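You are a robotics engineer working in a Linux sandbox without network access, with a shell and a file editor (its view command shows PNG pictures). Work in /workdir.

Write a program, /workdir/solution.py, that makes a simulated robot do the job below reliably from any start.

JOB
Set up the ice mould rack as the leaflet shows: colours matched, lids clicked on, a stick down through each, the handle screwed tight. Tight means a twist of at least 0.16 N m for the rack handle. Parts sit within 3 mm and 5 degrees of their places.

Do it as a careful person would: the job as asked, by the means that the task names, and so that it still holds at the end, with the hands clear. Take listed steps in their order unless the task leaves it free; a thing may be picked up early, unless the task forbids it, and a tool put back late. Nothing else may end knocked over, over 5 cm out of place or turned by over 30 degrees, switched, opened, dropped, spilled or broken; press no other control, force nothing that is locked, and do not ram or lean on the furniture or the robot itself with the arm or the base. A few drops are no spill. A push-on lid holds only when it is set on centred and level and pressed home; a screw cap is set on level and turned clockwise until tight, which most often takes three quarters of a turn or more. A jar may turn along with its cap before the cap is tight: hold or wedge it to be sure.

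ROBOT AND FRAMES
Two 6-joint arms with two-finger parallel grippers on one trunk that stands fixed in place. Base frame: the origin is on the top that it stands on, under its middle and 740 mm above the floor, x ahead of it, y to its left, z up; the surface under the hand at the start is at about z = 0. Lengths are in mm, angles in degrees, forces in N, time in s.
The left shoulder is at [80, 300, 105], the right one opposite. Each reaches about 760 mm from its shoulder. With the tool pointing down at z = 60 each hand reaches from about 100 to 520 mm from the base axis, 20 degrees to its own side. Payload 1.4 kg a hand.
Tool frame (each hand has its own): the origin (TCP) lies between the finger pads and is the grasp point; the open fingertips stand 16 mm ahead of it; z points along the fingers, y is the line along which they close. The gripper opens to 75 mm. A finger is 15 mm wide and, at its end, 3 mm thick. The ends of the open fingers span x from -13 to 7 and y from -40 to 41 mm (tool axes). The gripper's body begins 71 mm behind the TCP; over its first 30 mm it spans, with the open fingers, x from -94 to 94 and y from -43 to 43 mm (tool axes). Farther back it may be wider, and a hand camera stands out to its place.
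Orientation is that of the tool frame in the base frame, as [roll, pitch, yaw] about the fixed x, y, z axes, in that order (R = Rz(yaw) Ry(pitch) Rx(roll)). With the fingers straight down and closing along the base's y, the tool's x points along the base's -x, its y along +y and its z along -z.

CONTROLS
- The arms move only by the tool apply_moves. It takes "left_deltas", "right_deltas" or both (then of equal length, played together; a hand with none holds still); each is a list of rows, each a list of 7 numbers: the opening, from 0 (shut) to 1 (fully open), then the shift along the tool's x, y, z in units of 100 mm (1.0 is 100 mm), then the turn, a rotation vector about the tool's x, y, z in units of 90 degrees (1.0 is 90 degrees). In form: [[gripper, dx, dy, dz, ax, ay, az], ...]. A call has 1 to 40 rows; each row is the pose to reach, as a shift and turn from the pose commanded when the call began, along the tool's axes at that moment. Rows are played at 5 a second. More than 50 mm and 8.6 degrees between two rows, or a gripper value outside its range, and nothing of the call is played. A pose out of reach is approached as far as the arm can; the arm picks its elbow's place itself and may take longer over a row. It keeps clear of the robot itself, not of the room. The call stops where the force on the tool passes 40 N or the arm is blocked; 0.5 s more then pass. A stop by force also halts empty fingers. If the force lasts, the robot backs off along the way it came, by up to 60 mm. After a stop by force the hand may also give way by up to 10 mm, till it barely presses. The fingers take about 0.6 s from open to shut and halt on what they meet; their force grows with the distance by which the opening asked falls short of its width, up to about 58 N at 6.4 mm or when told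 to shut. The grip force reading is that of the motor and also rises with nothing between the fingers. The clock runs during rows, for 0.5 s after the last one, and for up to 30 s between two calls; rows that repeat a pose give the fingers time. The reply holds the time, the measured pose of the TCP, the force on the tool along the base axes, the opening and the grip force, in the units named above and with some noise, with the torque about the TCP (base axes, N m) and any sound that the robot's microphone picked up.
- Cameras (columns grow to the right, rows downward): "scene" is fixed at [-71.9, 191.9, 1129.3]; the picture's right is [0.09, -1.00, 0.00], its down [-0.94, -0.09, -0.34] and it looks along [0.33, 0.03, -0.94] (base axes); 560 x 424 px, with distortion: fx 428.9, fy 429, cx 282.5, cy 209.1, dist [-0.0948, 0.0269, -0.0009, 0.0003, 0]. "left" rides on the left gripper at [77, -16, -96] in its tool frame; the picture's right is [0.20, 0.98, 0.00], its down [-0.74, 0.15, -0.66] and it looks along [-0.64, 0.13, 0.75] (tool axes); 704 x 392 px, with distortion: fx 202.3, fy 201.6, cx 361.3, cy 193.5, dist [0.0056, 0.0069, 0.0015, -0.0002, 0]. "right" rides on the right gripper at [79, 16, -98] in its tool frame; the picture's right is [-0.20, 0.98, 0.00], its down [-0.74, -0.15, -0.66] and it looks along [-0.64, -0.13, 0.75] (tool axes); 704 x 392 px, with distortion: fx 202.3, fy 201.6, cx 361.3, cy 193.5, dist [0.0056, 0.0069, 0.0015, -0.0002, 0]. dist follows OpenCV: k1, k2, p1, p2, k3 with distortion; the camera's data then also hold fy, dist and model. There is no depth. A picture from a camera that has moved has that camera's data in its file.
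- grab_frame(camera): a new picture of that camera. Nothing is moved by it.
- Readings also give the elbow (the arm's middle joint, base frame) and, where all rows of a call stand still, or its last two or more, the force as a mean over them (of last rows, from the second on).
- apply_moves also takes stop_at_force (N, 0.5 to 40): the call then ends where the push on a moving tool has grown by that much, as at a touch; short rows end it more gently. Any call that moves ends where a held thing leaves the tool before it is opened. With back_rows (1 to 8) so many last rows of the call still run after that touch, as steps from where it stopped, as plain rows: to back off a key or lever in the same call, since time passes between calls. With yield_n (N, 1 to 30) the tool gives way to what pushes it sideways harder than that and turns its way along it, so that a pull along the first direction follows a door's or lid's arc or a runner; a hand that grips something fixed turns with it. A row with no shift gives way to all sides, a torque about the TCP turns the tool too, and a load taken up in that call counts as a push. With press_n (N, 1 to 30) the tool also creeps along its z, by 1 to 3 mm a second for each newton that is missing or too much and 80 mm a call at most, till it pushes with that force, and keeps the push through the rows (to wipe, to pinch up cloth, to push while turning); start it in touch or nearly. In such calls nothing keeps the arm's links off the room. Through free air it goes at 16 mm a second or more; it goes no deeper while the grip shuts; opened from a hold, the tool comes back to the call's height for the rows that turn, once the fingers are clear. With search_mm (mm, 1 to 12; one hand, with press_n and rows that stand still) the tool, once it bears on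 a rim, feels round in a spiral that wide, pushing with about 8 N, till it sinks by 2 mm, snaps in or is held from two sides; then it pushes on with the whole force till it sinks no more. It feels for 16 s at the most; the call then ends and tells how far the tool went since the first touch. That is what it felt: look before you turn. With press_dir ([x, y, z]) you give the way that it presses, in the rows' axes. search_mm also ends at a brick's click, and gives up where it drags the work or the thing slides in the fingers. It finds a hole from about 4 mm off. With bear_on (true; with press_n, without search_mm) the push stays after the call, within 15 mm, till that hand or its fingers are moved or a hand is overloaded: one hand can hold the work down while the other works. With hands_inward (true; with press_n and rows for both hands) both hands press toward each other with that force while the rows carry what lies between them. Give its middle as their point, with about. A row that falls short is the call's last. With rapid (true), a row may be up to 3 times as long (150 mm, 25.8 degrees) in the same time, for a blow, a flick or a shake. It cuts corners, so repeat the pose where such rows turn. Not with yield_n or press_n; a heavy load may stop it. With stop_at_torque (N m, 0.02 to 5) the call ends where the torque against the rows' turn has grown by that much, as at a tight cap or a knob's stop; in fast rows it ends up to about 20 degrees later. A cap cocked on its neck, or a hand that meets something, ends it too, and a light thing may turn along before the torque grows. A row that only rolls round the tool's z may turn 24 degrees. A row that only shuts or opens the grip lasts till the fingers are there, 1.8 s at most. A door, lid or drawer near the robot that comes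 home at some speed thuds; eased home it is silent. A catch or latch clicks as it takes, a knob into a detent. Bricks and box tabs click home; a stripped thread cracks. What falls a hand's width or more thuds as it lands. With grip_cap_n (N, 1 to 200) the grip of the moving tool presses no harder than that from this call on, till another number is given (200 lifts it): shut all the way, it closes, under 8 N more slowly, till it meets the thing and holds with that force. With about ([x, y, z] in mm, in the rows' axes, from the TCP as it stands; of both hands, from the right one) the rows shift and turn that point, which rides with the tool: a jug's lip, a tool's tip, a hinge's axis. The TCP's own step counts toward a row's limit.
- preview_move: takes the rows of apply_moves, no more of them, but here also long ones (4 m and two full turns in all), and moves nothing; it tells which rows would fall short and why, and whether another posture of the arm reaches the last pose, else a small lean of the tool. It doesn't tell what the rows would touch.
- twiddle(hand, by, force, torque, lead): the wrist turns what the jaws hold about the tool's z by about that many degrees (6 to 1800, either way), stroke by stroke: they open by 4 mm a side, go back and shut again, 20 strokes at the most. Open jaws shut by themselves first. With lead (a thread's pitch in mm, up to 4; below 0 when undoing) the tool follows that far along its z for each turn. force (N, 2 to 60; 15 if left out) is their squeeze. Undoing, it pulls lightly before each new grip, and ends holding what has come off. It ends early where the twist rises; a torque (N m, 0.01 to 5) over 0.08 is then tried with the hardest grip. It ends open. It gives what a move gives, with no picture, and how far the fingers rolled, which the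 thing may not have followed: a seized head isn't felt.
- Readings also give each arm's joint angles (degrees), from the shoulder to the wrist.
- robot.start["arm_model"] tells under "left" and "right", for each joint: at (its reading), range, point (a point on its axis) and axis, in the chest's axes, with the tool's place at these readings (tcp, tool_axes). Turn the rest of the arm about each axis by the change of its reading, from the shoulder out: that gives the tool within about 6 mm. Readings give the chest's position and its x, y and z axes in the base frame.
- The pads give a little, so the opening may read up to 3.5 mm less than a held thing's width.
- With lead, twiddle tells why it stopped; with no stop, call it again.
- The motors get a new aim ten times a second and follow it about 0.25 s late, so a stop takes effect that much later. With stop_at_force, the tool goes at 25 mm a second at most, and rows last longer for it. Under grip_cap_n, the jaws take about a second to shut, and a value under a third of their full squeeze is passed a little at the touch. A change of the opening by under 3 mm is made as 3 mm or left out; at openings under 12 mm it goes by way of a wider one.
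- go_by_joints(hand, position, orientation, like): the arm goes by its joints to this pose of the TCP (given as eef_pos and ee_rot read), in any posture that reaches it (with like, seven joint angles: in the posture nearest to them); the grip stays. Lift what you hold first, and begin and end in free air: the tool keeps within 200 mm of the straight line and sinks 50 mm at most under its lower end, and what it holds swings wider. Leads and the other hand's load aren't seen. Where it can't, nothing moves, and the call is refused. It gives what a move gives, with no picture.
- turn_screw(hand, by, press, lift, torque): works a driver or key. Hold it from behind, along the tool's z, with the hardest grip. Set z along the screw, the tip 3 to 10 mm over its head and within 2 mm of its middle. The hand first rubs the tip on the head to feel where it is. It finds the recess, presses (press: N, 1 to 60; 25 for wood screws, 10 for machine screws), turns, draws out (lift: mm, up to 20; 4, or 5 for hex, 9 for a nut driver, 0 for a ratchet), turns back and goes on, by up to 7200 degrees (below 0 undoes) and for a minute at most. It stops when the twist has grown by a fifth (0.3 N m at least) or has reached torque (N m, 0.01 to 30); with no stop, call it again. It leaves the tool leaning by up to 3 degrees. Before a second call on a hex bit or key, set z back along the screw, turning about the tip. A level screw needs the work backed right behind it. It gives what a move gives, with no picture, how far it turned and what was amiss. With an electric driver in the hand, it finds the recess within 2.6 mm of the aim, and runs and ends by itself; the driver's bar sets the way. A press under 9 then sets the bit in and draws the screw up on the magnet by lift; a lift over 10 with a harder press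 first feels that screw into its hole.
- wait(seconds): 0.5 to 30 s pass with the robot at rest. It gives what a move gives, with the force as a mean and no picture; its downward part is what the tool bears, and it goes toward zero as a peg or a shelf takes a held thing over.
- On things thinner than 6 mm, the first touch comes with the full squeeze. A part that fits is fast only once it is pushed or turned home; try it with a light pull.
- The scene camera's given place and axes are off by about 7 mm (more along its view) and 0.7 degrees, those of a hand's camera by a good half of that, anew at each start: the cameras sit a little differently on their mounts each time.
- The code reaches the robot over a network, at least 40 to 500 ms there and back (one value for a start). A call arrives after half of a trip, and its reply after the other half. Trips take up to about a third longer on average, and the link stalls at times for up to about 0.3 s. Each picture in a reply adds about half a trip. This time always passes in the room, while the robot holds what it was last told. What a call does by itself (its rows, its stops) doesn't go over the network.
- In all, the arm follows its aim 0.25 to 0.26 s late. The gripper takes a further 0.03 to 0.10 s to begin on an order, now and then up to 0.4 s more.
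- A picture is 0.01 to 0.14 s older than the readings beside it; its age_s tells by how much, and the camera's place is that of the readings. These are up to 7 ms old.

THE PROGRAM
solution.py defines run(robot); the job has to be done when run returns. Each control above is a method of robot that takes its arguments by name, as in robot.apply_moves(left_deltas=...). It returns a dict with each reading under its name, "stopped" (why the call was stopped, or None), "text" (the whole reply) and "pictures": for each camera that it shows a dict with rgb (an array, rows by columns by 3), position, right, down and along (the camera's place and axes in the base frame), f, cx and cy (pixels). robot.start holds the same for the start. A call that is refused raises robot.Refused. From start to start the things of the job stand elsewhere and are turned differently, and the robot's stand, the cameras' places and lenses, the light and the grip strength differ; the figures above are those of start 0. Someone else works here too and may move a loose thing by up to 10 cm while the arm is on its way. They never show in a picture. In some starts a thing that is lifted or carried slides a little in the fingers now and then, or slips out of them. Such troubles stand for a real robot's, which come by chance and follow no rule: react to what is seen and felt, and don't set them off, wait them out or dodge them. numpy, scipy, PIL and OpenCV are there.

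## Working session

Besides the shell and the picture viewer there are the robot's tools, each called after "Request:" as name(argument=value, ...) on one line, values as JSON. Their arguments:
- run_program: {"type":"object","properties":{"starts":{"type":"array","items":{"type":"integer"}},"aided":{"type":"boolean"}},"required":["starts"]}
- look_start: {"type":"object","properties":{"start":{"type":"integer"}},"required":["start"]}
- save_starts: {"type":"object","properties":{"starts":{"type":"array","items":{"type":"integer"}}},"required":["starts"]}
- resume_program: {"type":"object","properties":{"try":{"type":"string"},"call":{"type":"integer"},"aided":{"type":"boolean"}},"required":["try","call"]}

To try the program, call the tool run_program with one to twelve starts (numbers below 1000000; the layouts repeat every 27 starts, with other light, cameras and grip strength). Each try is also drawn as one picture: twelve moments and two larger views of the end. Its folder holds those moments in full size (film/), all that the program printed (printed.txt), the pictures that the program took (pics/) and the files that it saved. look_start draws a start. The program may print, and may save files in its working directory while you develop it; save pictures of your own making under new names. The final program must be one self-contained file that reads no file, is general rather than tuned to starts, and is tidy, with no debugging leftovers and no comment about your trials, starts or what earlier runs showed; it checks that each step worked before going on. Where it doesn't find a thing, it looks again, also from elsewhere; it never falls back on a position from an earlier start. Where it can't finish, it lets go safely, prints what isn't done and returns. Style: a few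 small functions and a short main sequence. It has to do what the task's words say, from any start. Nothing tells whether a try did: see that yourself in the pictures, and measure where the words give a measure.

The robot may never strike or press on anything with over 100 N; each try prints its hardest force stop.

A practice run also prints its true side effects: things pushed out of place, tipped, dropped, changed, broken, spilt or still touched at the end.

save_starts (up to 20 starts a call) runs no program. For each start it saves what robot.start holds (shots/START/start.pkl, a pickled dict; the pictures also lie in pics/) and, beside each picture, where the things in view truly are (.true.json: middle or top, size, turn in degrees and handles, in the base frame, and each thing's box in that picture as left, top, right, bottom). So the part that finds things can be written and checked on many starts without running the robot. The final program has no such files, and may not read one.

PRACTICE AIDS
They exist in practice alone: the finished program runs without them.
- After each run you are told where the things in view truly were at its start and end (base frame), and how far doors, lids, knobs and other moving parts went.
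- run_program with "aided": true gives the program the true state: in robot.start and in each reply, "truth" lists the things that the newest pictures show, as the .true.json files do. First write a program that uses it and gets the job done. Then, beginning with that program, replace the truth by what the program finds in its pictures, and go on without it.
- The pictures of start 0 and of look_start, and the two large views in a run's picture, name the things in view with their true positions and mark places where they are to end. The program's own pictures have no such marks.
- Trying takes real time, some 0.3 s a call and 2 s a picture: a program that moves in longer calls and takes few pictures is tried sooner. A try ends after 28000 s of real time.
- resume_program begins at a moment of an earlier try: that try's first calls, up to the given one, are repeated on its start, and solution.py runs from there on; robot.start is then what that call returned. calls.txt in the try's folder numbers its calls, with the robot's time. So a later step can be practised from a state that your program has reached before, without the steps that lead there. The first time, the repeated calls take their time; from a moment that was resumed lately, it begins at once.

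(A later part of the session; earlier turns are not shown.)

```bash
cd /workdir/dev; cat src/f_things.py
```

```text
# ---------------------------------------------------------------- the things of the job

KNOB = 105.0  # how far the middle of the handle's knob is from its foot


class Thing:
    """Something whose shape is known. Its own origin is the middle of its foot, and z runs up through it."""

    centre, fewest = 0.0, 20  # the height of its middle; the fewest points of its edges that show it well
    oriented, home_grasps = False, None  # whether orient has been at work; the grasps that it goes home in, if they differ
    slip = [3, 0.7, 2, 1, 3, 1]  # how far it may be from where it is thought to be in the fingers, along and about the tool's axes
    patience = np.inf  # how often it may miss its place before it is set down for a new grip
    tilts = [0]  # how it may lean as it is put in, if the arm cannot hold it upright there
    pieces = ()  # the corners of its convex pieces
    riders = ()  # the parts that help to show it, each with its pose in this thing's axes

    def __init__(self, place, colour=None):
        self.place, self.colour = place, colour
        self.hole = None  # where in the rack it has been put
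        self.others = None  # the obstacles that may hide it
        self.score, self.checked = 1.0, False  # how sure it is, and whether it has been seen from near by
        self.failures, self.looks = [], 0  # the tool poses that have not got it home; how often it has been looked for
        self.misses = 0  # how often it has not gone in since it was taken

    def __str__(self):
        return COLOURS[self.colour] + type(self).__name__.lower()

    @classmethod
    def lying(cls, colour, middle, yaw=0.0, tilt=0.0):
        """One that has its middle here and leans by tilt toward yaw."""
        return cls(pose(spin(Z, yaw) @ spin(Y, tilt), middle) @ shift(0, 0, -cls.centre), colour)

    @property
    def middle(self):
        return apply(self.place, self.centre * Z)

    @property
    def tilt(self):
        return tilt_of(self.place)

    def solids(self):
        return [(self.place, solid) for solid in self.bulk]

    def hidden(self, view, points):
        return np.zeros(len(points), bool) if self.others is None else self.others.hide(points, view.eye)

    def marks(self, view, place, reach):
        """Marks on its edges if it had this pose, and how many points of these are in view."""
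        marks, step = (np.concatenate(column) for column in zip(*self.edges(view, place, reach)))
        step[self.hidden(view, apply(place, marks[:, :3]))] = np.nan
        marks, count = marks[step > 9], np.isfinite(step).sum()
        for part, seat in self.riders:
            more, seen = part.marks(view, place @ seat, reach)
            marks, count = np.r_[marks, np.c_[apply(seat, more[:, :3]), more[:, 3:]]], count + seen
        return marks, count

    def refit(self, views, spread=None, reaches=(8, 5, 3, 2), pivot=None, floor=-2):
        """Moves its edges onto those in the pictures, not under the floor. The spread is for a shift and a turn in the pivot's axes."""
        pivot = shift(self.middle) if pivot is None else pivot
        x, relative = np.zeros(6), inv(pivot) @ self.place
        for reach in reaches:
            marks = [(view, found) for view in views if len(found := self.marks(view, self.place, reach)[0]) >= 4]
            if marks:
                x = solve(lambda x: np.concatenate([misses(view, found, nudged(pivot, x) @ relative) for view, found in marks]),
                          self.freedom() if spread is None else spread, reach / 2, x, 2)
                self.place = nudged(pivot, x) @ relative
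        sunk = min([0] + [apply(self.place, corners)[:, 2].min() - floor for corners in self.pieces])
        if sunk < 0 and views:
            ray = self.middle - views[0].eye
            self.place = shift(-sunk * ray / min(ray[2], -30)) @ self.place

    def agreement(self, view):
        """The share of its visible edges that the picture has, when it may be shifted a little."""
        marks, count = self.marks(view, self.place, 3)
        off = misses(view, marks, self.place) - grid(*[np.arange(-2, 2.1, 0.5)] * 2).reshape(-1, 2) @ marks[:, 5:].T
        return ramp(abs(off) - 0.3 * view.scale(self.middle), 1.3, 0.5).sum(1).max() / max(count, self.fewest)

    def likeness(self, views):
        """How well the pictures that show its place agree that it is there, from 0 to 1; None if none does."""
        scores = [ramp(colouring, 0, 0.7) * self.agreement(view) for view in views if (colouring := self.colouring(view)) is not None]
        return np.mean(sorted(scores)[len(scores) // 3:]) if scores else None

    def colouring(self, view):
        """How well its colours fit those in the picture; None if too little of it is in view."""
        return 1.0

    def orient(self, view):
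        """Makes out what only a picture from near by shows."""

    def goes_home(self, grip, width):
        """Whether it can be put in its place with this grip."""
        return True

    def search(self, view, places):
        self.place = max(places, key=lambda place: self.support(view, place))

    def support(self, view, place):
        """How much more of its silhouette would lie on steps in the picture than not, in pixels."""
        _, uv, normal = self.silhouette(view, place, 90)
        lengths = np.linalg.norm(uv - np.roll(uv, 1, 0), axis=1)
        uv = uv + grid((-1.5, 0, 1.5), [0])
        steps = np.linalg.norm(view.colours(uv + 1.2 * normal) - view.colours(uv - 1.2 * normal), axis=-1)
        return np.nansum((ramp(steps, 6, 22) - 0.5) * np.minimum(lengths, np.roll(lengths, -1)), 1).max()

    def silhouette(self, view, place, count):
        """The outlines of its convex pieces, without what lies within another piece."""
        pieces = [outline(view, place, corners, count // (2 if n else 1)) for n, corners in enumerate(self.pieces)]
        points, uv, normal = (np.vstack(column) for column in zip(*pieces))
        keep = np.ones(len(uv), bool)
        for _, rim, out in pieces:
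            if len(rim) and len(pieces) > 1:
                keep &= (uv @ out.T - (rim * out).sum(1)).max(1) > -0.5
        return points[keep], uv[keep], normal[keep]

    def tinted(self, view):
        return lambda rgb: np.dstack([rgb, 120 * view.tint(rgb, self.colour)])


class Plastic(Thing):
    """A mould or a lid."""

    def holes(self):
        return np.flatnonzero(Rack.hole_colours == self.colour)

    def edges(self, view, place, reach):
        """Steps along its rim, and along its silhouette except where the rim or the rack's colour would mislead."""
        radius, height, sign = self.rim
        eye = unit(apply(inv(place), view.eye) - height * Z)
        all_round = sign < 0 and reach <= 3 and eye[2] > 0.25
        points, uv, normal = self.silhouette(view, place, 64)
        marks, step = edge_marks(view, points, uv, normal, reach, self.tinted(view) if reach > 2 else None)
        if self.hole is not None:
            step[view.tint(view.colours(uv + normal * (reach + 1)), self.colour) > 0.4] = np.nan
        yield marks, np.where(all_round & (points[:, 2] > height - 8), np.nan, step)
        points, uv, normal = outline(view, place, circle(radius, height, 64), 48)
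        keep = all_round | (eye[2] > 0.25) & (points @ unit(eye * (1, 1, 0)) > 0.3 * radius)
        marks, step = edge_marks(view, points[keep], uv[keep], normal[keep], reach, brightness, sign)
        yield marks, 1.7 * step

    def colouring(self, view):
        """How much more its inside has its colour than its surroundings do."""
        points, uv, normal = outline(view, self.place, self.pieces[0][::2], 24)
        seen = ~self.hidden(view, apply(self.place, points))
        if seen.sum() < 8:
            return None
        inward = (uv[seen].mean(0) - uv[seen]) * np.array([0.2, 0.55])[:, None, None]
        *inside, around = view.tint(view.colours(uv[seen] + np.r_[inward, [normal[seen] * (1.5 + 2 * view.scale(self.middle))]]), self.colour)
        if np.isfinite(inside).sum() < 16:
            return None
        return np.nanmean(inside) - (self.hole is None) * np.nansum(around) / max(np.isfinite(around).sum(), 1)


class Mould(Plastic):
    centre, focus, height, rim = 37.0, 37.0, 70.0, (22.8, 70, -1)
    seat, release, rises = 6.0, 8.0, (25, 54)
    slip, patience = [3, 0.7, 2, 1.5, 3, 1.5], 1
    pieces = [np.r_[circle(17.5, -1, 64), circle(24, 70, 64)]]
    bulk = [(0, 0, 17.5, 24.5, 0, 70)]
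    balls = beads((0, 0, 14, 22), (0, 0, 58, 28), count=2)
    grasps = ([Grasp(pinch(62, 6, lean), ANY_WAY, 48, 66, 10, abs(lean) / 15) for lean in range(-60, 61, 12)]
              + [Grasp(pinch(50, 10, side * lean), ANY_WAY, 45, 66, 10, lean / 15) for lean in (72, 85, 100, 115, 130) for side in (-1, 1)]
              + [Grasp(pinch(30, 14, side * lean), ANY_WAY, 41, 54, 10, 9) for lean in (75, 90, 105) for side in (-1, 1)])

    def rests(self, spot, azimuth):
        """How it can be left on a spot of the table: standing, or lying with its mouth sideways or toward the arm."""
        return [shift(spot)] + [self.lying(None, spot + 21 * Z, azimuth + yaw, 84.5).place for yaw in (95, 180, -95)]

    def freedom(self):
        return [20, 20, 4, 0.3, 0.3, 0.01] if self.tilt < 10 else [20, 20, 4, 6, 6, 12]

    def edges(self, view, place, reach):
        """Seen straight into its mouth, its floor is all that shows how it leans."""
        yield from super().edges(view, place, reach)
        eye = apply(inv(place), view.eye)
        if self.hole is None and np.hypot(*eye[:2]) < 0.25 * eye[2] and eye[2] < 230:
            points, uv, normal = outline(view, place, circle(16, 2, 64), 32)
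            marks, step = edge_marks(view, points, uv, normal, reach, lambda rgb: 150 * chroma(rgb) / (rgb.max(-1) + 15), -1)
            clear = np.hypot(*(points + (eye - points) * self.height / eye[2])[:, :2].T) < 20
            yield marks, np.where(clear & (step > 9), step, np.nan)


class Lid(Plastic):
    """A cap, and on it a boss with a funnel to the slot, which lies along x."""

    centre, focus, height, rim = 10.0, 10.0, 25.0, (27.3, 11, 1)
    seat, release, rises, patience = 68.5, 68.5, (25, 26), 3
    pieces = [drum(27.3, 0, 11), box((-10, -5.8, 11), (10, 5.8, height))]
    bulk = [(0, 0, 27.3, 27.3, 0, 11), (10, 5.8, 0, 0, 11, height)]
    balls = np.c_[circle(22, 6, 12), np.full(12, 8)]
    by_boss = [Grasp(pinch(11 + abs(lean) / 10, 16, lean, turn), EITHER_WAY, width, width + 20, 20, abs(lean) / 10 + turn / 60)
               for lean in range(-40, 31, 10) for turn, width in ((0, 11.5), (90, 20))]
    by_skirt = [Grasp(pinch(3.5 + abs(lean) / 8, 16, lean), ANY_WAY, 54.5, 72, 10, 3 + abs(lean) / 10) for lean in (-40, -25, -10, 10, 25)]
    grasps = by_boss + by_skirt
    home_grasps = by_boss + [NO_GRASP] * len(by_skirt)

    def goes_home(self, grip, width):
        return width < 30

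    def rests(self, spot, azimuth):
        return [level_pose(*spot[:2], yaw, spot[2]) for yaw in (0, 45, 90, 135)]

    def freedom(self):
        return [20, 20, 4, 4, 4, 4 if self.oriented else 0.01]

    def edges(self, view, place, reach):
        yield from super().edges(view, place, reach)
        if self.oriented and reach <= 3:
            for corners in (self.pieces[1], self.pieces[1][1::2]):
                yield edge_marks(view, *outline(view, place, corners, 20), 2)

    def orient(self, view):
        """Turns it so that the boss's top is brighter than the funnel and the surroundings."""
        def frame(half_length, half_width, z):
            return np.r_[grid(np.linspace(-half_length, half_length, 7), (-half_width, half_width), [z]).reshape(-1, 3),
                         grid((-half_length, half_length), (-half_width / 3, half_width / 3), [z]).reshape(-1, 3)]
        zones = np.r_[frame(5, 0.7, self.height - 2), frame(8.7, 4.6, self.height), frame(11.7, 7.4, self.height)]
        weights = np.repeat([-1, 1.6, -0.6], len(zones) // 3)
        places = self.place @ pose(spin(Z, np.arange(0, 180, 4))[:, None], grid(*[np.linspace(-2, 2, 7)] * 2, [0]).reshape(-1, 3))
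        scores = np.nan_to_num(np.log(brightness(view.at(apply(places, zones))) + 10) @ weights)
        self.place, self.oriented = places[scores.max(1).argmax(), 24], True
        self.refit([view], None, (2, 2))


class Stick(Thing):
    """Its width lies along x, and its ends are round."""

    centre, focus, height, fewest = 57.0, 82.0, 114.0, 8
    seat, release, rises = 9.0, 68.0, (34, 38)
    slip, tilts = [1.5, 0.5, 1, 0.7, 2, 0.3], range(-15, 16, 5)
    spine = np.outer(np.arange(5, 111, 3), Z)
    foot = (5 * (Z - spin(Y, np.arange(-90, 91, 10)) @ Z)[:, None] + (Y, -Y)).reshape(-1, 3)
    pieces = [np.r_[foot, height * Z - foot]]
    bulk = [(5, 1, 0, 0, 0, height)]
    balls = beads((0, 0, 4, 6), (0, 0, 110, 6), count=10)
    by_faces = [Grasp(pinch(height, 8, lean), EITHER_WAY, 2, 24, 20, abs(lean) / 15 + max(lean, 0) / 4 + abs(height - 58) / 20)
                for lean in range(-50, 51, 10) for height in (48, 58, 72, 90)]
    by_edges = [Grasp(pinch(height, 8, lean, 90), EITHER_WAY, 10, 22, 20, 2 + abs(lean) / 15 + abs(height - 58) / 20)
                for lean in range(-60, 0, 10) for height in (48, 58, 72, 90)]
    grasps = by_faces + by_edges

    def holes(self):
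        return range(6)

    def rests(self, spot, azimuth):
        """It does not stand by itself."""
        return []

    def freedom(self):
        return [1.5, 1.5, 0.1, 1, 1.5, 0.01]

    def likeness(self, views):
        return max((ramp(colouring, 0, 0.7) for view in views if (colouring := self.colouring(view)) is not None), default=None)

    def strip(self, view, place):
        """Its middle line in a picture: the pixels, the normals, and half its width there."""
        _, uv, normal = line(view, place, self.spine, Z)
        half = sum(abs(((view.project(apply(place, self.spine + side)) - uv) * normal).sum(1, keepdims=True)) for side in (5 * X, Y))
        return uv, normal, np.maximum(half, 1.2)

    def colouring(self, view):
        """How much of it is pale, and unlike what lies to both sides."""
        uv, normal, half = (column[~self.hidden(view, apply(self.place, self.spine))] for column in self.strip(view, self.place))
        middle, *flanks = (view.colours(uv + side * (half + 2) * normal) for side in (0, -1, 1))
        r, g, b = middle.T
        pale = ramp(r - b, 0, 12) * ramp(r - g, -30, -15) * ramp(b / (r + 1), 0.25, 0.38)
        scores = pale * ramp(np.linalg.norm(middle - flanks, axis=-1).min(0), 10, 30)
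        return np.nanmean(scores) if np.isfinite(scores).sum() > 4 else None

    def overhang(self, view, place, farthest):
        """The picture's direction toward its foot, and how many pixels farther than that its strip runs; NaN if the strip has no clear end."""
        uv, normal, half = self.strip(view, place)
        down, beyond = unit(uv[0] - uv[3]), np.arange(-45, farthest, 0.5)
        foot = ((view.project(apply(place, self.foot)) - uv[0]) @ down).max()
        strip = view.colours(uv[0] + np.outer(beyond + foot, down) + np.outer((0, -1, 1), (half[0] + 2.2) * normal[0])[:, None])
        seen = np.isfinite(strip).all((0, 2))
        if self.hole is not None or not seen[beyond < -8].any():
            return down, np.nan
        beyond, strip = beyond[seen], strip[:, seen]
        total = stands_out(strip, half[0, 0]).cumsum() - 0.004 * beyond ** 2
        end = beyond[total.argmax()] + 0.25
        return down, end if total.max() > total[abs(beyond - end) > 3].max(initial=-9) + 1 else np.nan

    def edges(self, view, place, reach):
        """The strip along its middle line, and its foot where that strip ends."""
        uv, normal, half = self.strip(view, place)
        yield edge_marks(view, self.spine, uv, normal, reach, half=half)
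        down, end = self.overhang(view, place, 20 if self.misses else 8)
        if np.isfinite(end):
            points, uv, normal = outline(view, place, self.foot, 120)
            tip = normal @ down > 0.75
            yield np.c_[points, uv + end * down, normal][tip], np.full(tip.sum(), 99.0)

    def slide(self, view):
        """How far the picture shows it to have slid down in the fingers; 0 if not clearly."""
        down, end = self.overhang(view, self.place, 50)
        slides = np.arange(0, 30, 0.5)
        runs = (view.project(apply(self.place, np.outer(-slides, Z))) - view.project(self.place[:3, 3])) @ down
        return slides[np.nan_to_num(abs(runs - end), nan=999).argmin()] if end > 7 else 0

    def search(self, view, places):
        """Its edges tell wide turns already."""


class Handle(Thing):
    """A steel socket, a rod and a black knob, which counts as its middle."""

    centre, focus, height = KNOB, 80.0, 116.0
    seat, release, rises, squeeze, tight = 50.0, 53.0, (30, 23), 30, False
    slip = [3, 0.7, 3, 1, 2, 1]
    pieces = [drum(15, 95, 116), drum(8, 0, 16), drum(5, 16, 95)]
    bulk = [(0, 0, 8, 5, 0, 95), (0, 0, 16, 16, 95, 116)]
    balls = np.r_[beads((0, 0, 6, 9), (0, 0, 88, 7), count=7), [(0, 0, KNOB, 19)]]
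    grasps = ([Grasp(pinch(KNOB, 8, lean), ANY_WAY, 31, 50, 45, abs(abs(lean) - 66) / 15) for lean in (-60, -70, -85, -100, 60, 72, 85, 100)]
              + [Grasp(pinch(height, 8 + abs(lean - 85) / 15, side * lean), ANY_WAY, 10, 24, 45, 9 + abs(lean - 85) / 30 + (65 - height) / 20)
                 for height in (65, 40) for lean in (70, 85, 100, 115, 130) for side in (-1, 1)])
    home_grasps = [Grasp(pinch(KNOB, 4, -22), ANY_WAY, 31, 50, 30)] * 2 + [NO_GRASP] * (len(grasps) - 2)

    def holes(self):
        return [6]

    def goes_home(self, grip, width):
        """It has to be held from above, with its socket in the camera's view."""
        return -38 < lean_of(grip) < -6

    def rests(self, spot, azimuth):
        return [self.lying(None, spot + 16 * Z + spin(Z, yaw) @ (50 * X), yaw, 85).place for yaw in azimuth + np.array([-90, -45, 0, 45, 90])]

    def freedom(self):
        return [20, 20, 0.3, 0.5, 0.5, 12] if self.oriented else [20, 20, 4, 3, 3, 12]

    def orient(self, view):
        """Lays it on the table or on a board, whichever the picture shows round its knob."""
        knob = view.project(self.middle)
        around = view.at(view.on_level(knob, 20) * (1, 1, 0) + circle(30, BOARD / 2))
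        pale = np.nansum(view.tint(around, PALE)) / (np.nansum(view.woodiness(around)) + 1)
        self.place = self.lying(None, view.on_level(knob, 16 + BOARD * ramp(pale, 0.3, 0.7)), heading(self.place[:3, 2]), 85).place
        self.oriented = True
        self.refit([view], None, (5, 3, 2))

    def silhouette(self, view, place, count):
        """With the far rim of the socket's shoulder, which shows against any background, while the socket's side mirrors that."""
        rim = outline(view, place, circle(8, 16), count // 2)
        far = rim[2] @ unit(np.subtract(*view.project(apply(place, [0 * Z, 16 * Z])))) > 0.2
        return [np.r_[outer, inner[far]] for outer, inner in zip(super().silhouette(view, place, count), rim)]

    def support(self, view, place):
        """More where the socket's side is darker than its shoulder and than what lies beyond it."""
        facing = spin(Z, np.array([-30, 0, 30])) @ unit(apply(inv(place), view.eye) * (1, 1, 0))
        shoulder, side, beyond = (brightness(view.at(apply(place, radius * facing + z * Z))).mean() for radius, z in ((6.3, 16), (8, 8), (8, -6)))
        return super().support(view, place) + 30 * np.nan_to_num(ramp(np.minimum(shoulder, beyond) / (side + 1), 0.95, 1.15))

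    def edges(self, view, place, reach):
        points, uv, normal = self.silhouette(view, place, 60)
        rod = (points[:, 2] > 17) & (points[:, 2] < 94)
        for some, feature in ((~rod, None), (rod, self.tinted(view))):
            yield edge_marks(view, points[some], uv[some], normal[some], reach, feature)

    @staticmethod
    def rod_scores(view, places):
        """For each of these poses, how much of the rod is colder in colour than the wood to both sides of it; NaN if it is out of view."""
        axis = apply(places, np.outer(np.arange(36, 88, 5), Z))
        aside = 11 * unit(np.cross(axis - view.eye, places[..., None, :3, 2]))
        rod, flanks = view.at(axis), np.minimum(warmth(view.at(axis - aside)), warmth(view.at(axis + aside)))
        scores = ramp(greyness(rod), 0, 0.5) * ramp(flanks - np.maximum(warmth(rod), 0), 0.1, 0.35)
        seen = np.isfinite(scores).sum(-1)
        return np.where(seen > 5, np.nansum(scores, -1) / np.maximum(seen, 1), np.nan)

    def colouring(self, view):
        score = (self.rod_scores(view, self.place) if self.middle[2] < 45 else 1) * greyness(view.at(self.middle + circle(7, n=6))).mean()
        return score if np.isfinite(score) and not self.hidden(view, self.middle[None]).any() else None


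class Holder(Thing):
    """The block in which the sticks stand in a row along x, on a board."""

    centre, fewest, shown_by = 30.0, 40, Stick
    slots = np.arange(-2.5, 3) * 36
    bulk = [(110, 14, 0, 0, -BOARD, centre)]

    def freedom(self):
        return [10, 10, 0.01, 0.01, 0.01, 2]

    def edges(self, view, place, reach):
        """Steps round its top, and round its dark empty slots."""
        yield edge_marks(view, *outline(view, place, box((-108, -14, 0), (108, 14, self.centre))[1::2], 40), reach)
        for slot in self.slots:
            if all(abs(seat[0, 3] - slot) > 9 for _, seat in self.riders):
                yield edge_marks(view, *outline(view, place, box((slot - 6, -1.7, 0), (slot + 6, 1.7, self.centre))[1::2], 10), reach, brightness, -1)


class Rack(Thing):
    """Its y runs from the green holes to the purple ones."""

    centre, fewest, stud_top, shown_by = 48.0, 60, 62.0, Lid
    holes = np.array([[x, y, 48.0] for y in (76, 0, -76) for x in (46, -46)])
    hole_colours = np.repeat([PURPLE, ORANGE, GREEN], 2)
    bulk = [(83, 118, 0, 0, 0, centre), (0, 0, 8, 5, centre, stud_top)]
    by_stud = Grasp(pinch(53, 16, 0), ANY_WAY, 8, 24, 30)

    def seat_for(self, hole, z):
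        """The pose of a part in this hole, or on the stud, with its foot so high."""
        return self.place @ level_pose(*np.r_[self.holes, [Z]][hole, :2], 90, z)

    def holding(self, kind, hole):
        """A part of this kind as it will sit in this hole."""
        part = kind(self.seat_for(hole, kind.seat))
        part.hole = hole
        return part

    def freedom(self):
        return [8, 8, 0.01, 0.01, 0.01, 2]

    def edges(self, view, place, reach):
        """Steps in colourfulness at both edges of the rings round its holes."""
        for hole, colour in zip(self.holes, self.hole_colours):
            for radius, side in ((30.7, 1), (23.2, -1)):
                points, uv, normal = outline(view, place, hole + circle(radius, n=96))
                marks, step = edge_marks(view, points, uv, normal * side, reach, chroma, 1)
                yield marks, step * (hue(view.colours(marks[:, 3:5] - 1.5 * marks[:, 5:]), colour) > 0.5)
```

```bash
cd /workdir/dev; cat src/k_scene.py
```

```text
# ---------------------------------------------------------------- the scene

JOB = {Mould: 6, Lid: 6, Stick: 6, Handle: 1}
SURE = 0.55
TIGHT = 0.42  # the twist as read, in N m, that leaves the handle well over its 0.16 N m in spite of the joints' friction
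UNSEEN = [(shift(0, 0, 0), (900, 1200, 0, 0, 0, 126)), (shift(600, 0, 0), (110, 1200, 0, 0, 0, 400))]


class Scene:
    """What is known of the arms and of the things on the table."""

    def __init__(self, robot):
        self.arms = [Arm(robot, "left"), Arm(robot, "right")]
        self.workers = []  # the arms whose errors are known
        self.fixed, self.things = MAST + UNSEEN, []
        self.table = self.rack = self.holder = None
        self.doubted = []  # the places of the parts that have been looked for again
        self.sweeps = self.drawn = 0  # how often all the table has been looked over again; how far the rack has been drawn aside
        self.daring = 0  # how much less room than usual a grasp may have

    def other(self, arm):
        return self.arms[arm is self.arms[0]]

    def nearest_arm(self, point):
        return min(self.workers, key=lambda arm: np.linalg.norm(point - arm.base))

    def loose(self, kinds=tuple(JOB)):
        return [thing for thing in self.things if isinstance(thing, kinds) and thing.hole is None]

    def seated(self, kind=Thing):
        return {thing.hole: thing for thing in self.things if isinstance(thing, kind) and thing.hole is not None}

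    def due(self):
        """The kind of part that the leaflet asks for next, or None."""
        return next((kind for kind, count in JOB.items() if len(self.seated(kind)) < count), None)

    def free_holes(self, part):
        return [hole for hole in part.holes() if hole not in self.seated(type(part))]

    def when_due(self, part):
        """The scene with all in the rack that comes before this part."""
        later = copy(self)
        later.things = list(self.things)
        for kind in list(JOB)[:list(JOB).index(type(part))]:
            later.things += [self.rack.holding(kind, hole) for hole in range(6) if hole not in self.seated(kind)]
        return later

    def solids(self, *without):
        return self.fixed + [solid for thing in self.things if thing not in without for solid in thing.solids()]

    def obstacles(self, arm, *without):
        """What this arm has to keep clear of while the other one rests."""
        return Obstacles(self.solids(arm.held, *without) + self.other(arm).solids(), self.table)

    def park(self, arm):
        if abs(arm.q - arm.rest).max() > 3:
            arm.travel(arm.tool_at(arm.rest), self.obstacles(arm))

    def go(self, arm, T):
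        self.park(self.other(arm))
        arm.travel(T, self.obstacles(arm))

    def look_at(self, arm, point, R, distance=85, part=None):
        if part is not None:
            part.others = Obstacles(self.solids(part))
        for T in viewpoints(arm, point, R, self.obstacles(arm), distance, part)[:9:2]:
            with suppress(NoWay):
                self.go(arm, T)
                return arm.look()
        raise NoWay("there is no place to look from")

    def views_from(self, arm, tools):
        """Pictures from those of these tool poses that can be reached."""
        views = []
        for T in tools:
            with suppress(Trouble):
                self.go(arm, T)
                views.append(arm.look())
        return views

    def look_round(self, arm, point):
        """Pictures of a point's surroundings from high above, with the hand turned three ways."""
        if not arm.held:
            arm.shut(10)
        views = []
        for roll in (-80, 0, 80):
            with suppress(Trouble):
                views.append(self.look_at(arm, np.r_[point[:2], 40], leaning(heading(point - arm.base), 12, roll), 150))
        return views

    def contents(self, thing):
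        """The parts that stand in the rack or in the holder."""
        if thing is self.holder:
            standing = [stick for stick in self.loose(Stick) if abs(apply(inv(thing.place), stick.middle) - (0, 0, stick.centre))[1:].max() < 6]
            return [stick for stick in standing if all(stick is not arm.held for arm in self.arms)]
        return [part for part in self.things if part.hole is not None and thing is self.rack]

    def move(self, thing, place):
        for part in self.contents(thing):
            part.place = place @ inv(thing.place) @ part.place
        thing.place = place

    def examine(self, thing, views, *options):
        """Fits a thing, with what stands in it, to these pictures, and tells how well it matches them."""
        riders, fitted = [part for part in self.contents(thing) if isinstance(part, thing.shown_by)], copy(thing)
        for one in (thing, *riders):
            one.others = Obstacles(self.solids(one))
        fitted.others, fitted.riders = thing.others, [(part, inv(thing.place) @ part.place) for part in riders]
        fitted.refit(views, *options)
        self.move(thing, fitted.place)
        return fitted.likeness(views) or 0

    def update_parts(self, views, colours, near=None):
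        """Replaces the loose parts of these colours by those that the pictures show, near one point or everywhere."""
        def within(point):
            return near is None or np.linalg.norm((point - near)[:2]) < 150
        former = [thing for thing in self.loose() if thing.colour in colours and within(thing.middle)]
        self.things = [thing for thing in self.things if thing not in former]
        racked = Obstacles(self.rack.solids())
        found = find_parts(views, colours, self.solids(), lambda spot: within(spot) and racked.distance(spot, 9) > 0)
        for part in former:
            for other in found:
                if type(other) is type(part) and np.linalg.norm(part.middle - other.middle) < 15:
                    other.looks, other.failures = part.looks, part.failures
            missed = part.score > SURE and all(np.linalg.norm(part.middle - other.middle) > 38 for other in found)
            if missed and (near is None or np.linalg.norm(part.middle - near) > 38):
                part.score, part.checked = SURE, False
                found.append(part)
        self.things += found
        self.table.forget(Obstacles(MAST + [solid for thing in self.things if thing.score > SURE for solid in thing.solids()]))

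    def update_holder(self, views):
        """Finds the holder, where it was or elsewhere, and the slots of the sticks that are left in it."""
        def fit(place, slots):
            self.holder.place = place
            for stick, slot in zip(sticks, slots):
                stick.place, stick.score, stick.checked = place @ shift(slot * X), 1.0, False
            return self.examine(self.holder, nearest_views(views, self.holder.middle, 4))
        sticks = self.contents(self.holder)
        former = self.holder.place, [apply(inv(self.holder.place), stick.middle)[0] for stick in sticks]
        old, new = fit(*former), fit(*search_holder(views, len(sticks)))
        log('holder', old, former[0][:2, 3], new, self.holder.place[:2, 3], heading(self.holder.place[:3, 0]), [int(stick.middle[1]) for stick in sticks])
        if old > new + 0.15:
            fit(*former)
```

```bash
cd /workdir/dev; cat src/d_arm.py src/m_ways.py; cat ed.py b.sh r.sh v.sh sm.sh
```

```text
# ---------------------------------------------------------------- moving

class Trouble(Exception):
    """A step has not worked."""


class NoWay(Trouble):
    """The arm cannot get to a pose."""


def steps(start, end, mm, degrees):
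    """Joint angles from start (left out) to end, so close together that the tool moves by this much at most."""
    tools = forward(0, np.linspace(start, end, 9))
    shifts = np.linalg.norm(np.diff(tools[:, :3, 3], axis=0), axis=1)
    turns = np.degrees(np.linalg.norm(np.diff(tools[:, :3, :3], axis=0), axis=(1, 2))) / 2 ** 0.5
    return np.linspace(start, end, 2 + int(8 * max(shifts.max() / mm, turns.max() / degrees)))[1:]


def along(points, mm, degrees):
    return np.vstack([steps(start, end, mm, degrees) for start, end in zip(points, points[1:])])


class Arm(ArmModel):
    """One arm with its hand. Poses are true ones; joint angles are those that are read."""

    PLAY = np.array([0.2, 0.48, 0.4, 0.28, 0.28, 0.25])  # how far friction keeps each joint behind its aim
    STIFFNESS = np.radians([80, 80, 80, 10, 10, 10]) * 1000  # N mm for each degree that a joint is off its aim

    def __init__(self, robot, hand):
        self.robot, self.hand, self.side = robot, hand, 1 if hand == "left" else -1
        start = self.read_pose(robot.start)
        super().__init__((60, 300 * self.side, 105), start, inv(start) @ camera_pose(robot.start["pictures"][hand]))
        self.heard, self.slipped = "", False
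        self.read(robot.start)
        self.rest = self.joints_for(self.over(50 if hand == "left" else -25, 290, 230, 23))
        self.aim, self.trust, self.opening = self.q.copy(), np.ones(6), 75.0
        self.wood, self.casts = np.ones(1), []  # how warm the table has looked to its camera, and how the greys have
        self.held = self.grip = None  # the part in the fingers, and its pose in the tool's axes
        self.squeeze = 10

    def read_pose(self, reply):
        roll, pitch, yaw = reply[self.hand + "_ee_rot"]
        return pose(spin(Z, yaw) @ spin(Y, pitch) @ spin(X, roll), reply[self.hand + "_eef_pos"])

    def read(self, reply):
        self.reply, self.q = reply, inverse(self.base, self.read_pose(reply))
        self.width, self.force = reply[self.hand + "_grip_width"], np.array(reply[self.hand + "_wrist_force"])
        self.heard += "".join(line for line in reply["text"].splitlines() if "heard" in line)
        self.slipped |= "left the tool" in reply["text"]

    @property
    def tool(self):
        return self.tool_at(self.q)

    @property
    def carried(self):
        return None if self.held is None else moved_balls(self.grip, self.held.balls)

    def look(self):
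        if self.held:
            self.held.place = self.tool @ self.grip
        return View(self.robot.grab_frame(camera=self.hand)["pictures"][self.hand], self)

    def rows(self, aims):
        rows = [[self.opening / 75, *gap(forward(0, self.aim), T) / np.repeat([100, 90], 3)] for T in forward(0, aims)]
        return {self.hand + "_deltas": np.array(rows).tolist()}

    def barred(self, path):
        """Where a way leads close by the robot's body: how many of its postures the robot would take before it stops short, if it would."""
        if self.own_room(path, self.opening, self.carried).min() < 45:
            with suppress(self.robot.Refused):
                if short := re.search(r"row (\d+): the arm would meet", self.robot.preview_move(**self.rows(path[:40]))["text"]):
                    return int(short[1]) - 1
        return None

    def send(self, aims, **options):
        """Plays rows that take the joints' aims through these angles."""
        for some in np.split(aims, range(40, len(aims), 40)):
            try:
                self.read(self.robot.apply_moves(**self.rows(some), **options))
            except self.robot.Refused as refusal:
                raise NoWay(refusal) from None
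            self.aim = some[-1].copy()
            if self.reply["stopped"] or "short by" in self.reply["text"]:
                self.aim, self.trust = self.q.copy(), np.zeros(6)
                raise Trouble(self.reply["stopped"]) if self.reply["stopped"] else NoWay("the arm fell short")

    def follow(self, path, free=True):
        """Takes the joints through these angles, with their aims leading by the play."""
        lead, aims = np.clip(self.aim - self.q, -self.PLAY, self.PLAY), [self.aim]
        for last, q in zip([self.q, *path], path):
            lead = np.clip(lead + 8 * (q - last), -self.PLAY, self.PLAY)
            aims.append(q + lead)
        before = self.q
        self.send(along(aims, 40, 7.5))
        if free:
            settled = (abs(self.q - before) > 2) & (abs(lead) == self.PLAY)
            self.aim -= settled * (1 - 0.8 * self.trust) * (self.aim - self.q - lead)
            self.trust[settled] = 1

    def straight(self, T, free=True, mm=12):
        """Takes the tool along a straight line to T."""
        step = gap(self.tool, T)
        count = 1 + int(max(np.linalg.norm(step[:3]) / mm, np.linalg.norm(step[3:]) / 6))
        path = self.joints_for(np.array([nudged(self.tool, step * part) for part in np.linspace(0, 1, count + 1)[1:]]))
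        if slack(path).min() < -1:
            raise NoWay("the way is out of reach")
        self.follow(path, free)

    def settle(self, T, point=(0, 0, 0), within=1.0):
        """Corrects the joints till this point of the tool is where T has it."""
        goal = self.joints_for(T)
        for attempt in range(6):
            if np.linalg.norm(apply(self.tool, point) - apply(T, point)) < within * (1 + attempt / 8) and abs(goal - self.q).max() < 0.6:
                break
            beyond = np.where(abs(goal - self.q) > 0.1, goal + 0.8 * self.PLAY * np.sign(goal - self.q), self.q)
            self.send(along([self.aim, beyond, beyond, goal], 40, 7.5))
            self.aim += np.clip(0.5 * (self.q - goal), -0.2, 0.2)

    def haul(self, T, newtons=30):
        """Takes the tool to T against a resistance, by leading the aims with what the joints lag, up to this force."""
        for _ in range(25):
            way = (T - self.tool)[:3, 3]
            if np.linalg.norm(way) < 3 or np.linalg.norm(self.force) > newtons:
                break
            goal = self.joints_for(shift(min(8 / np.linalg.norm(way) - 1, 0) * way) @ T)
            self.send(along([self.aim, self.aim + 0.8 * (goal - self.q)], 12, 3))
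            log('   hauled', gap(self.tool, T), self.force)

    def loaded(self, q, point, newtons, twist=0.0):
        """The aims with which this point of the tool bears down so hard at q, and twists clockwise with so many N m."""
        tools = self.tool_at(q + 0.01 * np.eye(7, 6))
        lifts = apply(tools, [point])[:, 0, 2]
        turns = np.radians([rotvec(T[:3, :3] @ tools[6, :3, :3].T)[2] for T in tools[:6]])
        return q - (newtons * (lifts[:6] - lifts[6]) + 1000 * twist * turns) / np.radians(0.01) / self.STIFFNESS

    def push(self, point, newtons, twist=0.0):
        self.send(along([self.aim, self.loaded(self.q, point, newtons, twist)], 25, 5))

    def open(self, width):
        self.opening = float(width)
        self.send(self.aim[None])

    def shut(self, newtons):
        self.opening, self.squeeze = 0.0, newtons
        for _ in range(2):
            with suppress(Trouble):
                return self.send(np.tile(self.aim, (3, 1)), grip_cap_n=newtons)

    def balls(self, q, opening, carried=None):
        """The hand, the forearm and what is carried, as rows of balls for each set of joint angles."""
        joints, tool = self.links_at(q)
        finger = FINGER + (0, opening / 2, 0, 0)
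        hand = [CAMERA * (1, -self.side, 1, 1), BODY, finger, finger * (1, -1, 1, 1)] + ([] if carried is None else [carried])
        links = np.stack([joints[n] + (joints[n + 1] - joints[n]) * part for n, part in ((2, 0.5), (2, 0), (1, 0.75), (1, 0.5), (1, 0.25), (1, 0))], -2)
        return np.concatenate([moved_balls(tool, np.vstack(hand)), np.insert(links, 3, 45, -1)], -2)

    def own_room(self, q, opening, carried=None):
        """How far the hand and what it carries keep from where the robot stops it short of the mast, the arm's own base and its upper arm."""
        joints, tool = chain(self.base * Z, q)
        finger = GUARD[:3] + (0, opening / 2, 0, 0)
        hand = [finger, finger * (1, -1, 1, 1), GUARD[3:] * (1, self.side, 1, 1)] + ([] if carried is None else [carried + (0, 0, 0, 22)])
        balls = moved_balls(tool, np.vstack(hand))
        centres, (shoulder, elbow) = balls[..., :3], joints[:2, ..., None, :]
        part = np.clip(((centres - shoulder) * (elbow - shoulder)).sum(-1, keepdims=True) / UPPER ** 2, 0, 1)
        upper = np.linalg.norm(centres - shoulder - part * (elbow - shoulder), axis=-1) - 30 + 33 * part[..., 0]
        foot, post, mast = (np.linalg.norm(centres - np.clip(centres, middle - corner, middle + corner), axis=-1)
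                            for middle, corner in np.array([(0 * Z, (21, 86, 54)), (0 * Z, 51 * Z), (self.base * (-1, -1, 0), 30 * Z)]))
        return (np.min([upper, foot, post - 25, mast - 50], 0) - balls[..., 3]).min(-1)

    def room(self, q, obstacles, opening, carried=None):
        return np.minimum(obstacles.clearance(self.balls(q, opening, carried)), self.own_room(q, opening, carried) - 5)

    def solids(self):
        """The arm at rest, as the other one has to mind it."""
        joints, tool = self.links_at(self.rest)
        links = [link_solid(start, end, 48) for start, end in zip(joints, joints[1:])]
        base = [(shift(*self.base[:2], 0), solid) for solid in ((0, 0, 52, 52, 0, 70), (0, 0, 46, 46, 70, 150))]
        return links + base + [(tool, (85, 35, 25, 25, -200, -55)), (tool, (30, 40, 25, 5, -55, 18))]

    def over(self, azimuth, radius, z, tilt=0.0, roll=0.0, side=0.0):
        """A tool pose, told from the arm's own base."""
        return pose(leaning(azimuth, tilt, roll, side), (*self.base[:2], z) + spin(Z, azimuth) @ (radius * X))

    def waypoints(self, ends):
        """Postures that lift the hand from both ends of a way, and high ones between them."""
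        lifted = [shift(T[:3, 3] + rise * Z - back * T[:3, 2]) @ pose(spin(spin(Z, q[0]) @ Y, -lean) @ T[:3, :3]) for q, T in zip(ends, self.tool_at(ends))
                  for rise, back in ((25, 0), (0, 35), (55, 0), (20, 60), (90, 0), (130, 0)) for lean in (0, 12, 24)]
        high = [np.r_[q[0], self.joints_for(self.over(0, radius, 235, tilt))[1:5], q[5]]
                for q in np.linspace(*ends, 4) for radius, tilt in ((210, 18), (290, 24), (420, 42))]
        return np.vstack([self.joints_for(np.array(lifted)), high])

    def route(self, goal, obstacles, wary):
        """Joint angles to pass on a way to the goal, or None. Where wary, the way keeps well clear of the obstacles; else more ways are tried."""
        carried, opening = self.carried, max(self.width, self.opening)
        ends = np.array([self.q, goal])
        rooms, places = self.room(ends, obstacles, opening, carried), forward(0, ends)[:, :3, 3]

        def clear(q):
            away = np.linalg.norm(forward(0, q)[:, None, :3, 3] - places, axis=-1)
            needed = (np.minimum(rooms, 6) - 1.5 + (0.08 if wary else 0.04) * away).min(1)
            return self.room(q, obstacles, opening, carried) >= np.minimum(needed, 14 if wary else 8)
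        nodes = self.waypoints(ends)
        if not wary:
            nodes = np.r_[nodes, nodes + DICE.normal(0, 8, nodes.shape), nodes + DICE.normal(0, 20, nodes.shape)]
        nodes = np.r_[ends, nodes[(slack(nodes) > 1.5) & clear(nodes)]]
        lengths = np.linalg.norm((nodes[:, None] - nodes) * (1, 1, 1, 0.7, 0.7, 0.4), axis=-1) + 3
        proven, refusals = np.zeros(lengths.shape, bool), 0
        for _ in range(700):
            ahead, path = dijkstra(lengths, indices=1, return_predecessors=True)[1], [0]
            while path[-1] > 1 or len(path) == 1:
                path.append(ahead[path[-1]])
            if path[-1] != 1 or refusals > 15:
                return None
            for a, b in zip(path, path[1:]):
                q = steps(nodes[a], nodes[b], 14, 6)
                proven[a, b] = proven[a, b] or all(clear(q[n::3]).all() for n in range(min(3, len(q))))
                if not proven[a, b]:
                    break
            else:
                legs = [np.r_[steps(nodes[a], nodes[b], 30, 6.5), nodes[[b]]] for a, b in zip(path, path[1:])]
                if (taken := self.barred(np.vstack(legs))) is None:
                    return list(np.vstack(legs))
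                leg, refusals = (np.cumsum([len(leg) for leg in legs]) <= taken).sum(), refusals + 1
                a, b = path[leg:leg + 2]
                log('barred', taken, leg, len(legs))
            lengths[a, b] = lengths[b, a] = np.inf
        return None

    def travel(self, T, obstacles):
        """Takes the tool to T through free air."""
        goal = self.joints_for(T)
        path = slack(goal) > 0 and (self.route(goal, obstacles, True) or self.route(goal, obstacles, False))
        if not path:
            raise NoWay("there is no clear way")
        self.follow(path)
        if abs(self.q - goal).max() > 1.5:
            self.send(np.tile(self.aim, (3, 1)))
        if abs(gap(self.tool, T) / np.repeat([20, 5], 3)).max() > 1:
            raise NoWay("the arm did not get there")


# ---------------------------------------------------------------- what to take next, and where to put it

STOP = 5.0  # the cost of setting a part down on its way


def pull(scene, part):
    """The shift that draws a lying handle out from under the rack's top plate; none for other parts."""
    if not isinstance(part, Handle) or part.tilt < 45:
        return np.zeros(3)
    shifts = np.outer(range(0, 120, 5), unit(part.place[:3, 2] * (1, 1, 0)))
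    room = Obstacles(scene.rack.solids()).clearance(moved_balls(pose(p=shifts + 20 * Z) @ part.place, part.balls))
    return shifts[np.argmax(room > 4)] * (room[0] < -6)


def reach(scene, arm, part, place, rise, grasps=None):
    """For each grasp of a part at this place, its cost and its best tool pose."""
    moves = np.outer((0, 0.5, 1), rise * Z)
    if place is part.place and (out := pull(scene, part)).any():
        moves = np.r_[moves, moves + out]
    under = [mould for mould in scene.seated(Mould).values() if isinstance(part, Lid) and np.linalg.norm((mould.place - place)[:2, 3]) < 10]
    leeway = 1.5 if arm.held else scene.daring  # a part that is in the hand has to go somewhere
    return accesses(arm, grasps or part.grasps, place, moves, scene.obstacles(arm, part, *under), part.failures, leeway)


def grasp_costs(scene, part, places):
    """The costs of each grasp by each arm for a part at each of these places."""
    return np.array([[reach(scene, arm, part, place, part.rises[0])[0] for arm in scene.workers] for place in places])


def homes(scene, part, holes):
    return [scene.rack.seat_for(hole, part.release) for hole in holes]


def home_costs(scene, part, holes):
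    return np.array([[reach(scene, arm, part, place, part.rises[1], part.home_grasps)[0] for arm in scene.workers] for place in homes(scene, part, holes)])


def ill_placed(scene, part):
    """Whether a part has to be moved before its turn: it lies under the rack's top, or can be got at now but not beside the full rack."""
    if pull(scene, part).any():
        return True
    if part.score <= SURE or type(part) is scene.due() or Obstacles(scene.rack.solids()).distance(part.middle, 140) >= 140:
        return False
    return all(np.isfinite(grasp_costs(one, part, [part.place])).any() == (one is scene) for one in (scene.when_due(part), scene))


def free_spots(scene, part, radius):
    spots = scene.table.spots(Obstacles(scene.solids(part) + [solid for arm in scene.arms for solid in arm.solids()[3:5]]), radius)
    return [spot for spot in spots if 190 < np.linalg.norm((spot - scene.nearest_arm(spot).base)[:2]) < 480]


def stops(scene, part):
    """Places on the table where a part can be set down for another grip, and the cost of getting it home from each."""
    scene = scene.when_due(part)
    places = [place for spot in free_spots(scene, part, 42)[:16] for place in part.rests(spot, heading(spot - scene.nearest_arm(spot).base))]
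    around = Obstacles(scene.solids(part), scene.table)
    places = [place for place in places if around.apart(moved_balls(place, part.balls)) > 10
              and scene.table.flat(apply(place, np.outer(np.linspace(-10, part.height + 10, 9), Z)))]
    if not places:
        return [], np.zeros((0, len(scene.workers), len(part.grasps))), np.zeros(0)
    costs = grasp_costs(scene, part, places)
    home = onward = home_costs(scene, part, scene.free_holes(part)).min(0)
    for _ in range(2):
        rest = STOP + (costs + onward).min((1, 2))
        onward = np.minimum(home, (costs + rest[:, None, None]).min(0))
    return places, costs, rest


def choose(scene, parts):
    """The part to take next, with the arm, the grasp and the hole for it. Holes that will be hard to get at later come first."""
    holes, kind = sorted({hole for part in parts for hole in scene.free_holes(part)}), type(parts[0])
    seats = [kind(scene.rack.seat_for(hole, kind.seat)) for hole in holes]
    later = copy(scene)
    later.things = [thing for thing in scene.things if thing not in parts] + seats
    take, take_later = (np.array([grasp_costs(one, part, [part.place])[0] for part in parts]) for one in (scene, later))
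    home, home_later = (np.array([home_costs(one, seat, [hole])[0] for seat, hole in zip(seats, holes)]) for one in (scene, later))
    loss = np.minimum(home_later, home + 6).clip(0, 99) - home.clip(0, 99)
    unfit = np.array([[0 if hole in part.holes() else np.inf for hole in holes] for part in parts])[..., None, None]
    ways = []
    for n, m in zip(*linear_sum_assignment(np.minimum((take_later[:, None] + home + loss / 2 + unfit).min((2, 3)), 30))):
        total = take[n] + home[m] + unfit[n, m]
        arm, grasp = np.unravel_index(total.argmin(), total.shape)
        if np.isfinite(total.min()) and kind is scene.due():
            wait = take[n, arm, grasp] - take_later[n, arm, grasp] - loss[m, arm, grasp] - 0.2 * home[m, arm, grasp]
            ways.append((wait + 0.3 * take[n, arm, grasp] - 2 * parts[n].checked, n, arm, grasp, holes[m]))
    for n in np.argsort(take.min((1, 2))):
        if not ways:
            _, costs, rest = stops(scene, parts[n])
            total = take[n] + (costs + rest[:, None, None]).min(0, initial=np.inf)
            ways += [(0, n, *np.unravel_index(total.argmin(), total.shape), None)] * int(np.isfinite(total.min()))
    if not ways:
        return None
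    _, n, arm, grasp, hole = min(ways)
    return parts[n], scene.workers[arm], parts[n].grasps[grasp], hole


def destination(scene, arm, wanted, home=True):
    """Where the held part is to go: a hole, the wanted one if it can, or None for the table; and the tool's pose there."""
    def ways_to(place, rise, more, hole):
        return [(cost + more, hole, tool) for cost, tool in zip(*reach(scene, arm, part, place, rise, grasps)) if np.isfinite(cost)]
    part, tool = arm.held, inv(arm.grip)
    holes = scene.free_holes(part) if home and type(part) is scene.due() and part.goes_home(arm.grip, arm.width) else []
    grasps = [Grasp(pose(spin(tool[:3, 1], tilt)) @ tool, part.grasps[0].turns, arm.width, arm.width + 16, arm.squeeze, 5 * abs(tilt)) for tilt in part.tilts]
    ways = [way for hole, place in zip(holes, homes(scene, part, holes)) for way in ways_to(place, part.rises[1], 3 * (hole != wanted), hole)]
    if part.misses >= part.patience or not ways:
        places, _, rest = stops(scene, part)
        ways += [way for place, more in zip(places, rest) for way in ways_to(place, part.rises[0], min(more, 99) - 50, None)]
    if not ways:
        raise Trouble(f"the {part} cannot be put anywhere with this grip")
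    return min(ways, key=lambda way: way[0])[1:]
def sub(f,*pairs):
    s=open('src/'+f).read()
    for a,b in pairs:
        assert s.count(a)==1,(f,a,s.count(a)); s=s.replace(a,b)
    open('src/'+f,'w').write(s)
def cut(f,a,b,new):
    s=open('src/'+f).read(); i=s.index(a); j=s.index(b,i) if b else len(s); open('src/'+f,'w').write(s[:i]+new+s[j:])
#!/bin/bash
cd /workdir; cat dev/src/[a-w]_*.py dev/x_dev.py dev/$1.py > solution.py; python3 -m py_compile solution.py
#!/bin/bash
# r.sh run call: build for resuming
cat > /workdir/dev/e24.py <<X
def run(robot):
    robot = Spy(robot)
    scene = restore(robot, '$1', $2)
    assemble(scene); checkpoint(scene); retire(scene)
    log('ALL DONE' if scene.due() is None else 'GAVE UP')
X
cd /workdir/dev; ./b.sh e24
#!/bin/bash
# v.sh run from to [grep]: log lines between call numbers
awk -v a=$2 -v b=$3 '{c=substr($1,2)+0; if ($1!~/^\[/ || (c>=a && c<=b)) print}' /workdir/runs/$1/out.txt | grep -v "None stops so far" | grep -E "${4:-.}" | sed -E 's/^\[([0-9]+) [0-9]+ [0-9]+\]/\1/; s/  +/ /g; s/\[ /[/g' | cut -c1-${W:-170}
#!/bin/bash
# sm.sh NNN: troubles per run
for d in /workdir/runs/$1_start*; do echo "== $(basename $d) $(tail -1 $d/out.txt | cut -c1-40)"; grep -E "TROUBLE|LOST|>>|FAULT|no way" $d/out.txt | grep -v "heard: snap" | sed -E 's/^\[([0-9]+) [0-9]+ [0-9]+\] */\1 /; s/TROUBLE (the )?//; s/>> apply_moves (None)?//; s/  +/ /g' | cut -c1-${W:-48} | awk '{c=$1; $1=""; if ($0==p) {n++} else {if (p!="") printf "%s%s%s;", pc, p, (n>1? " x" n : ""); p=$0; pc=" " c; n=1}} END {if (p!="") printf "%s%s%s\n", pc, p, (n>1? " x" n : "")}'; done
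```

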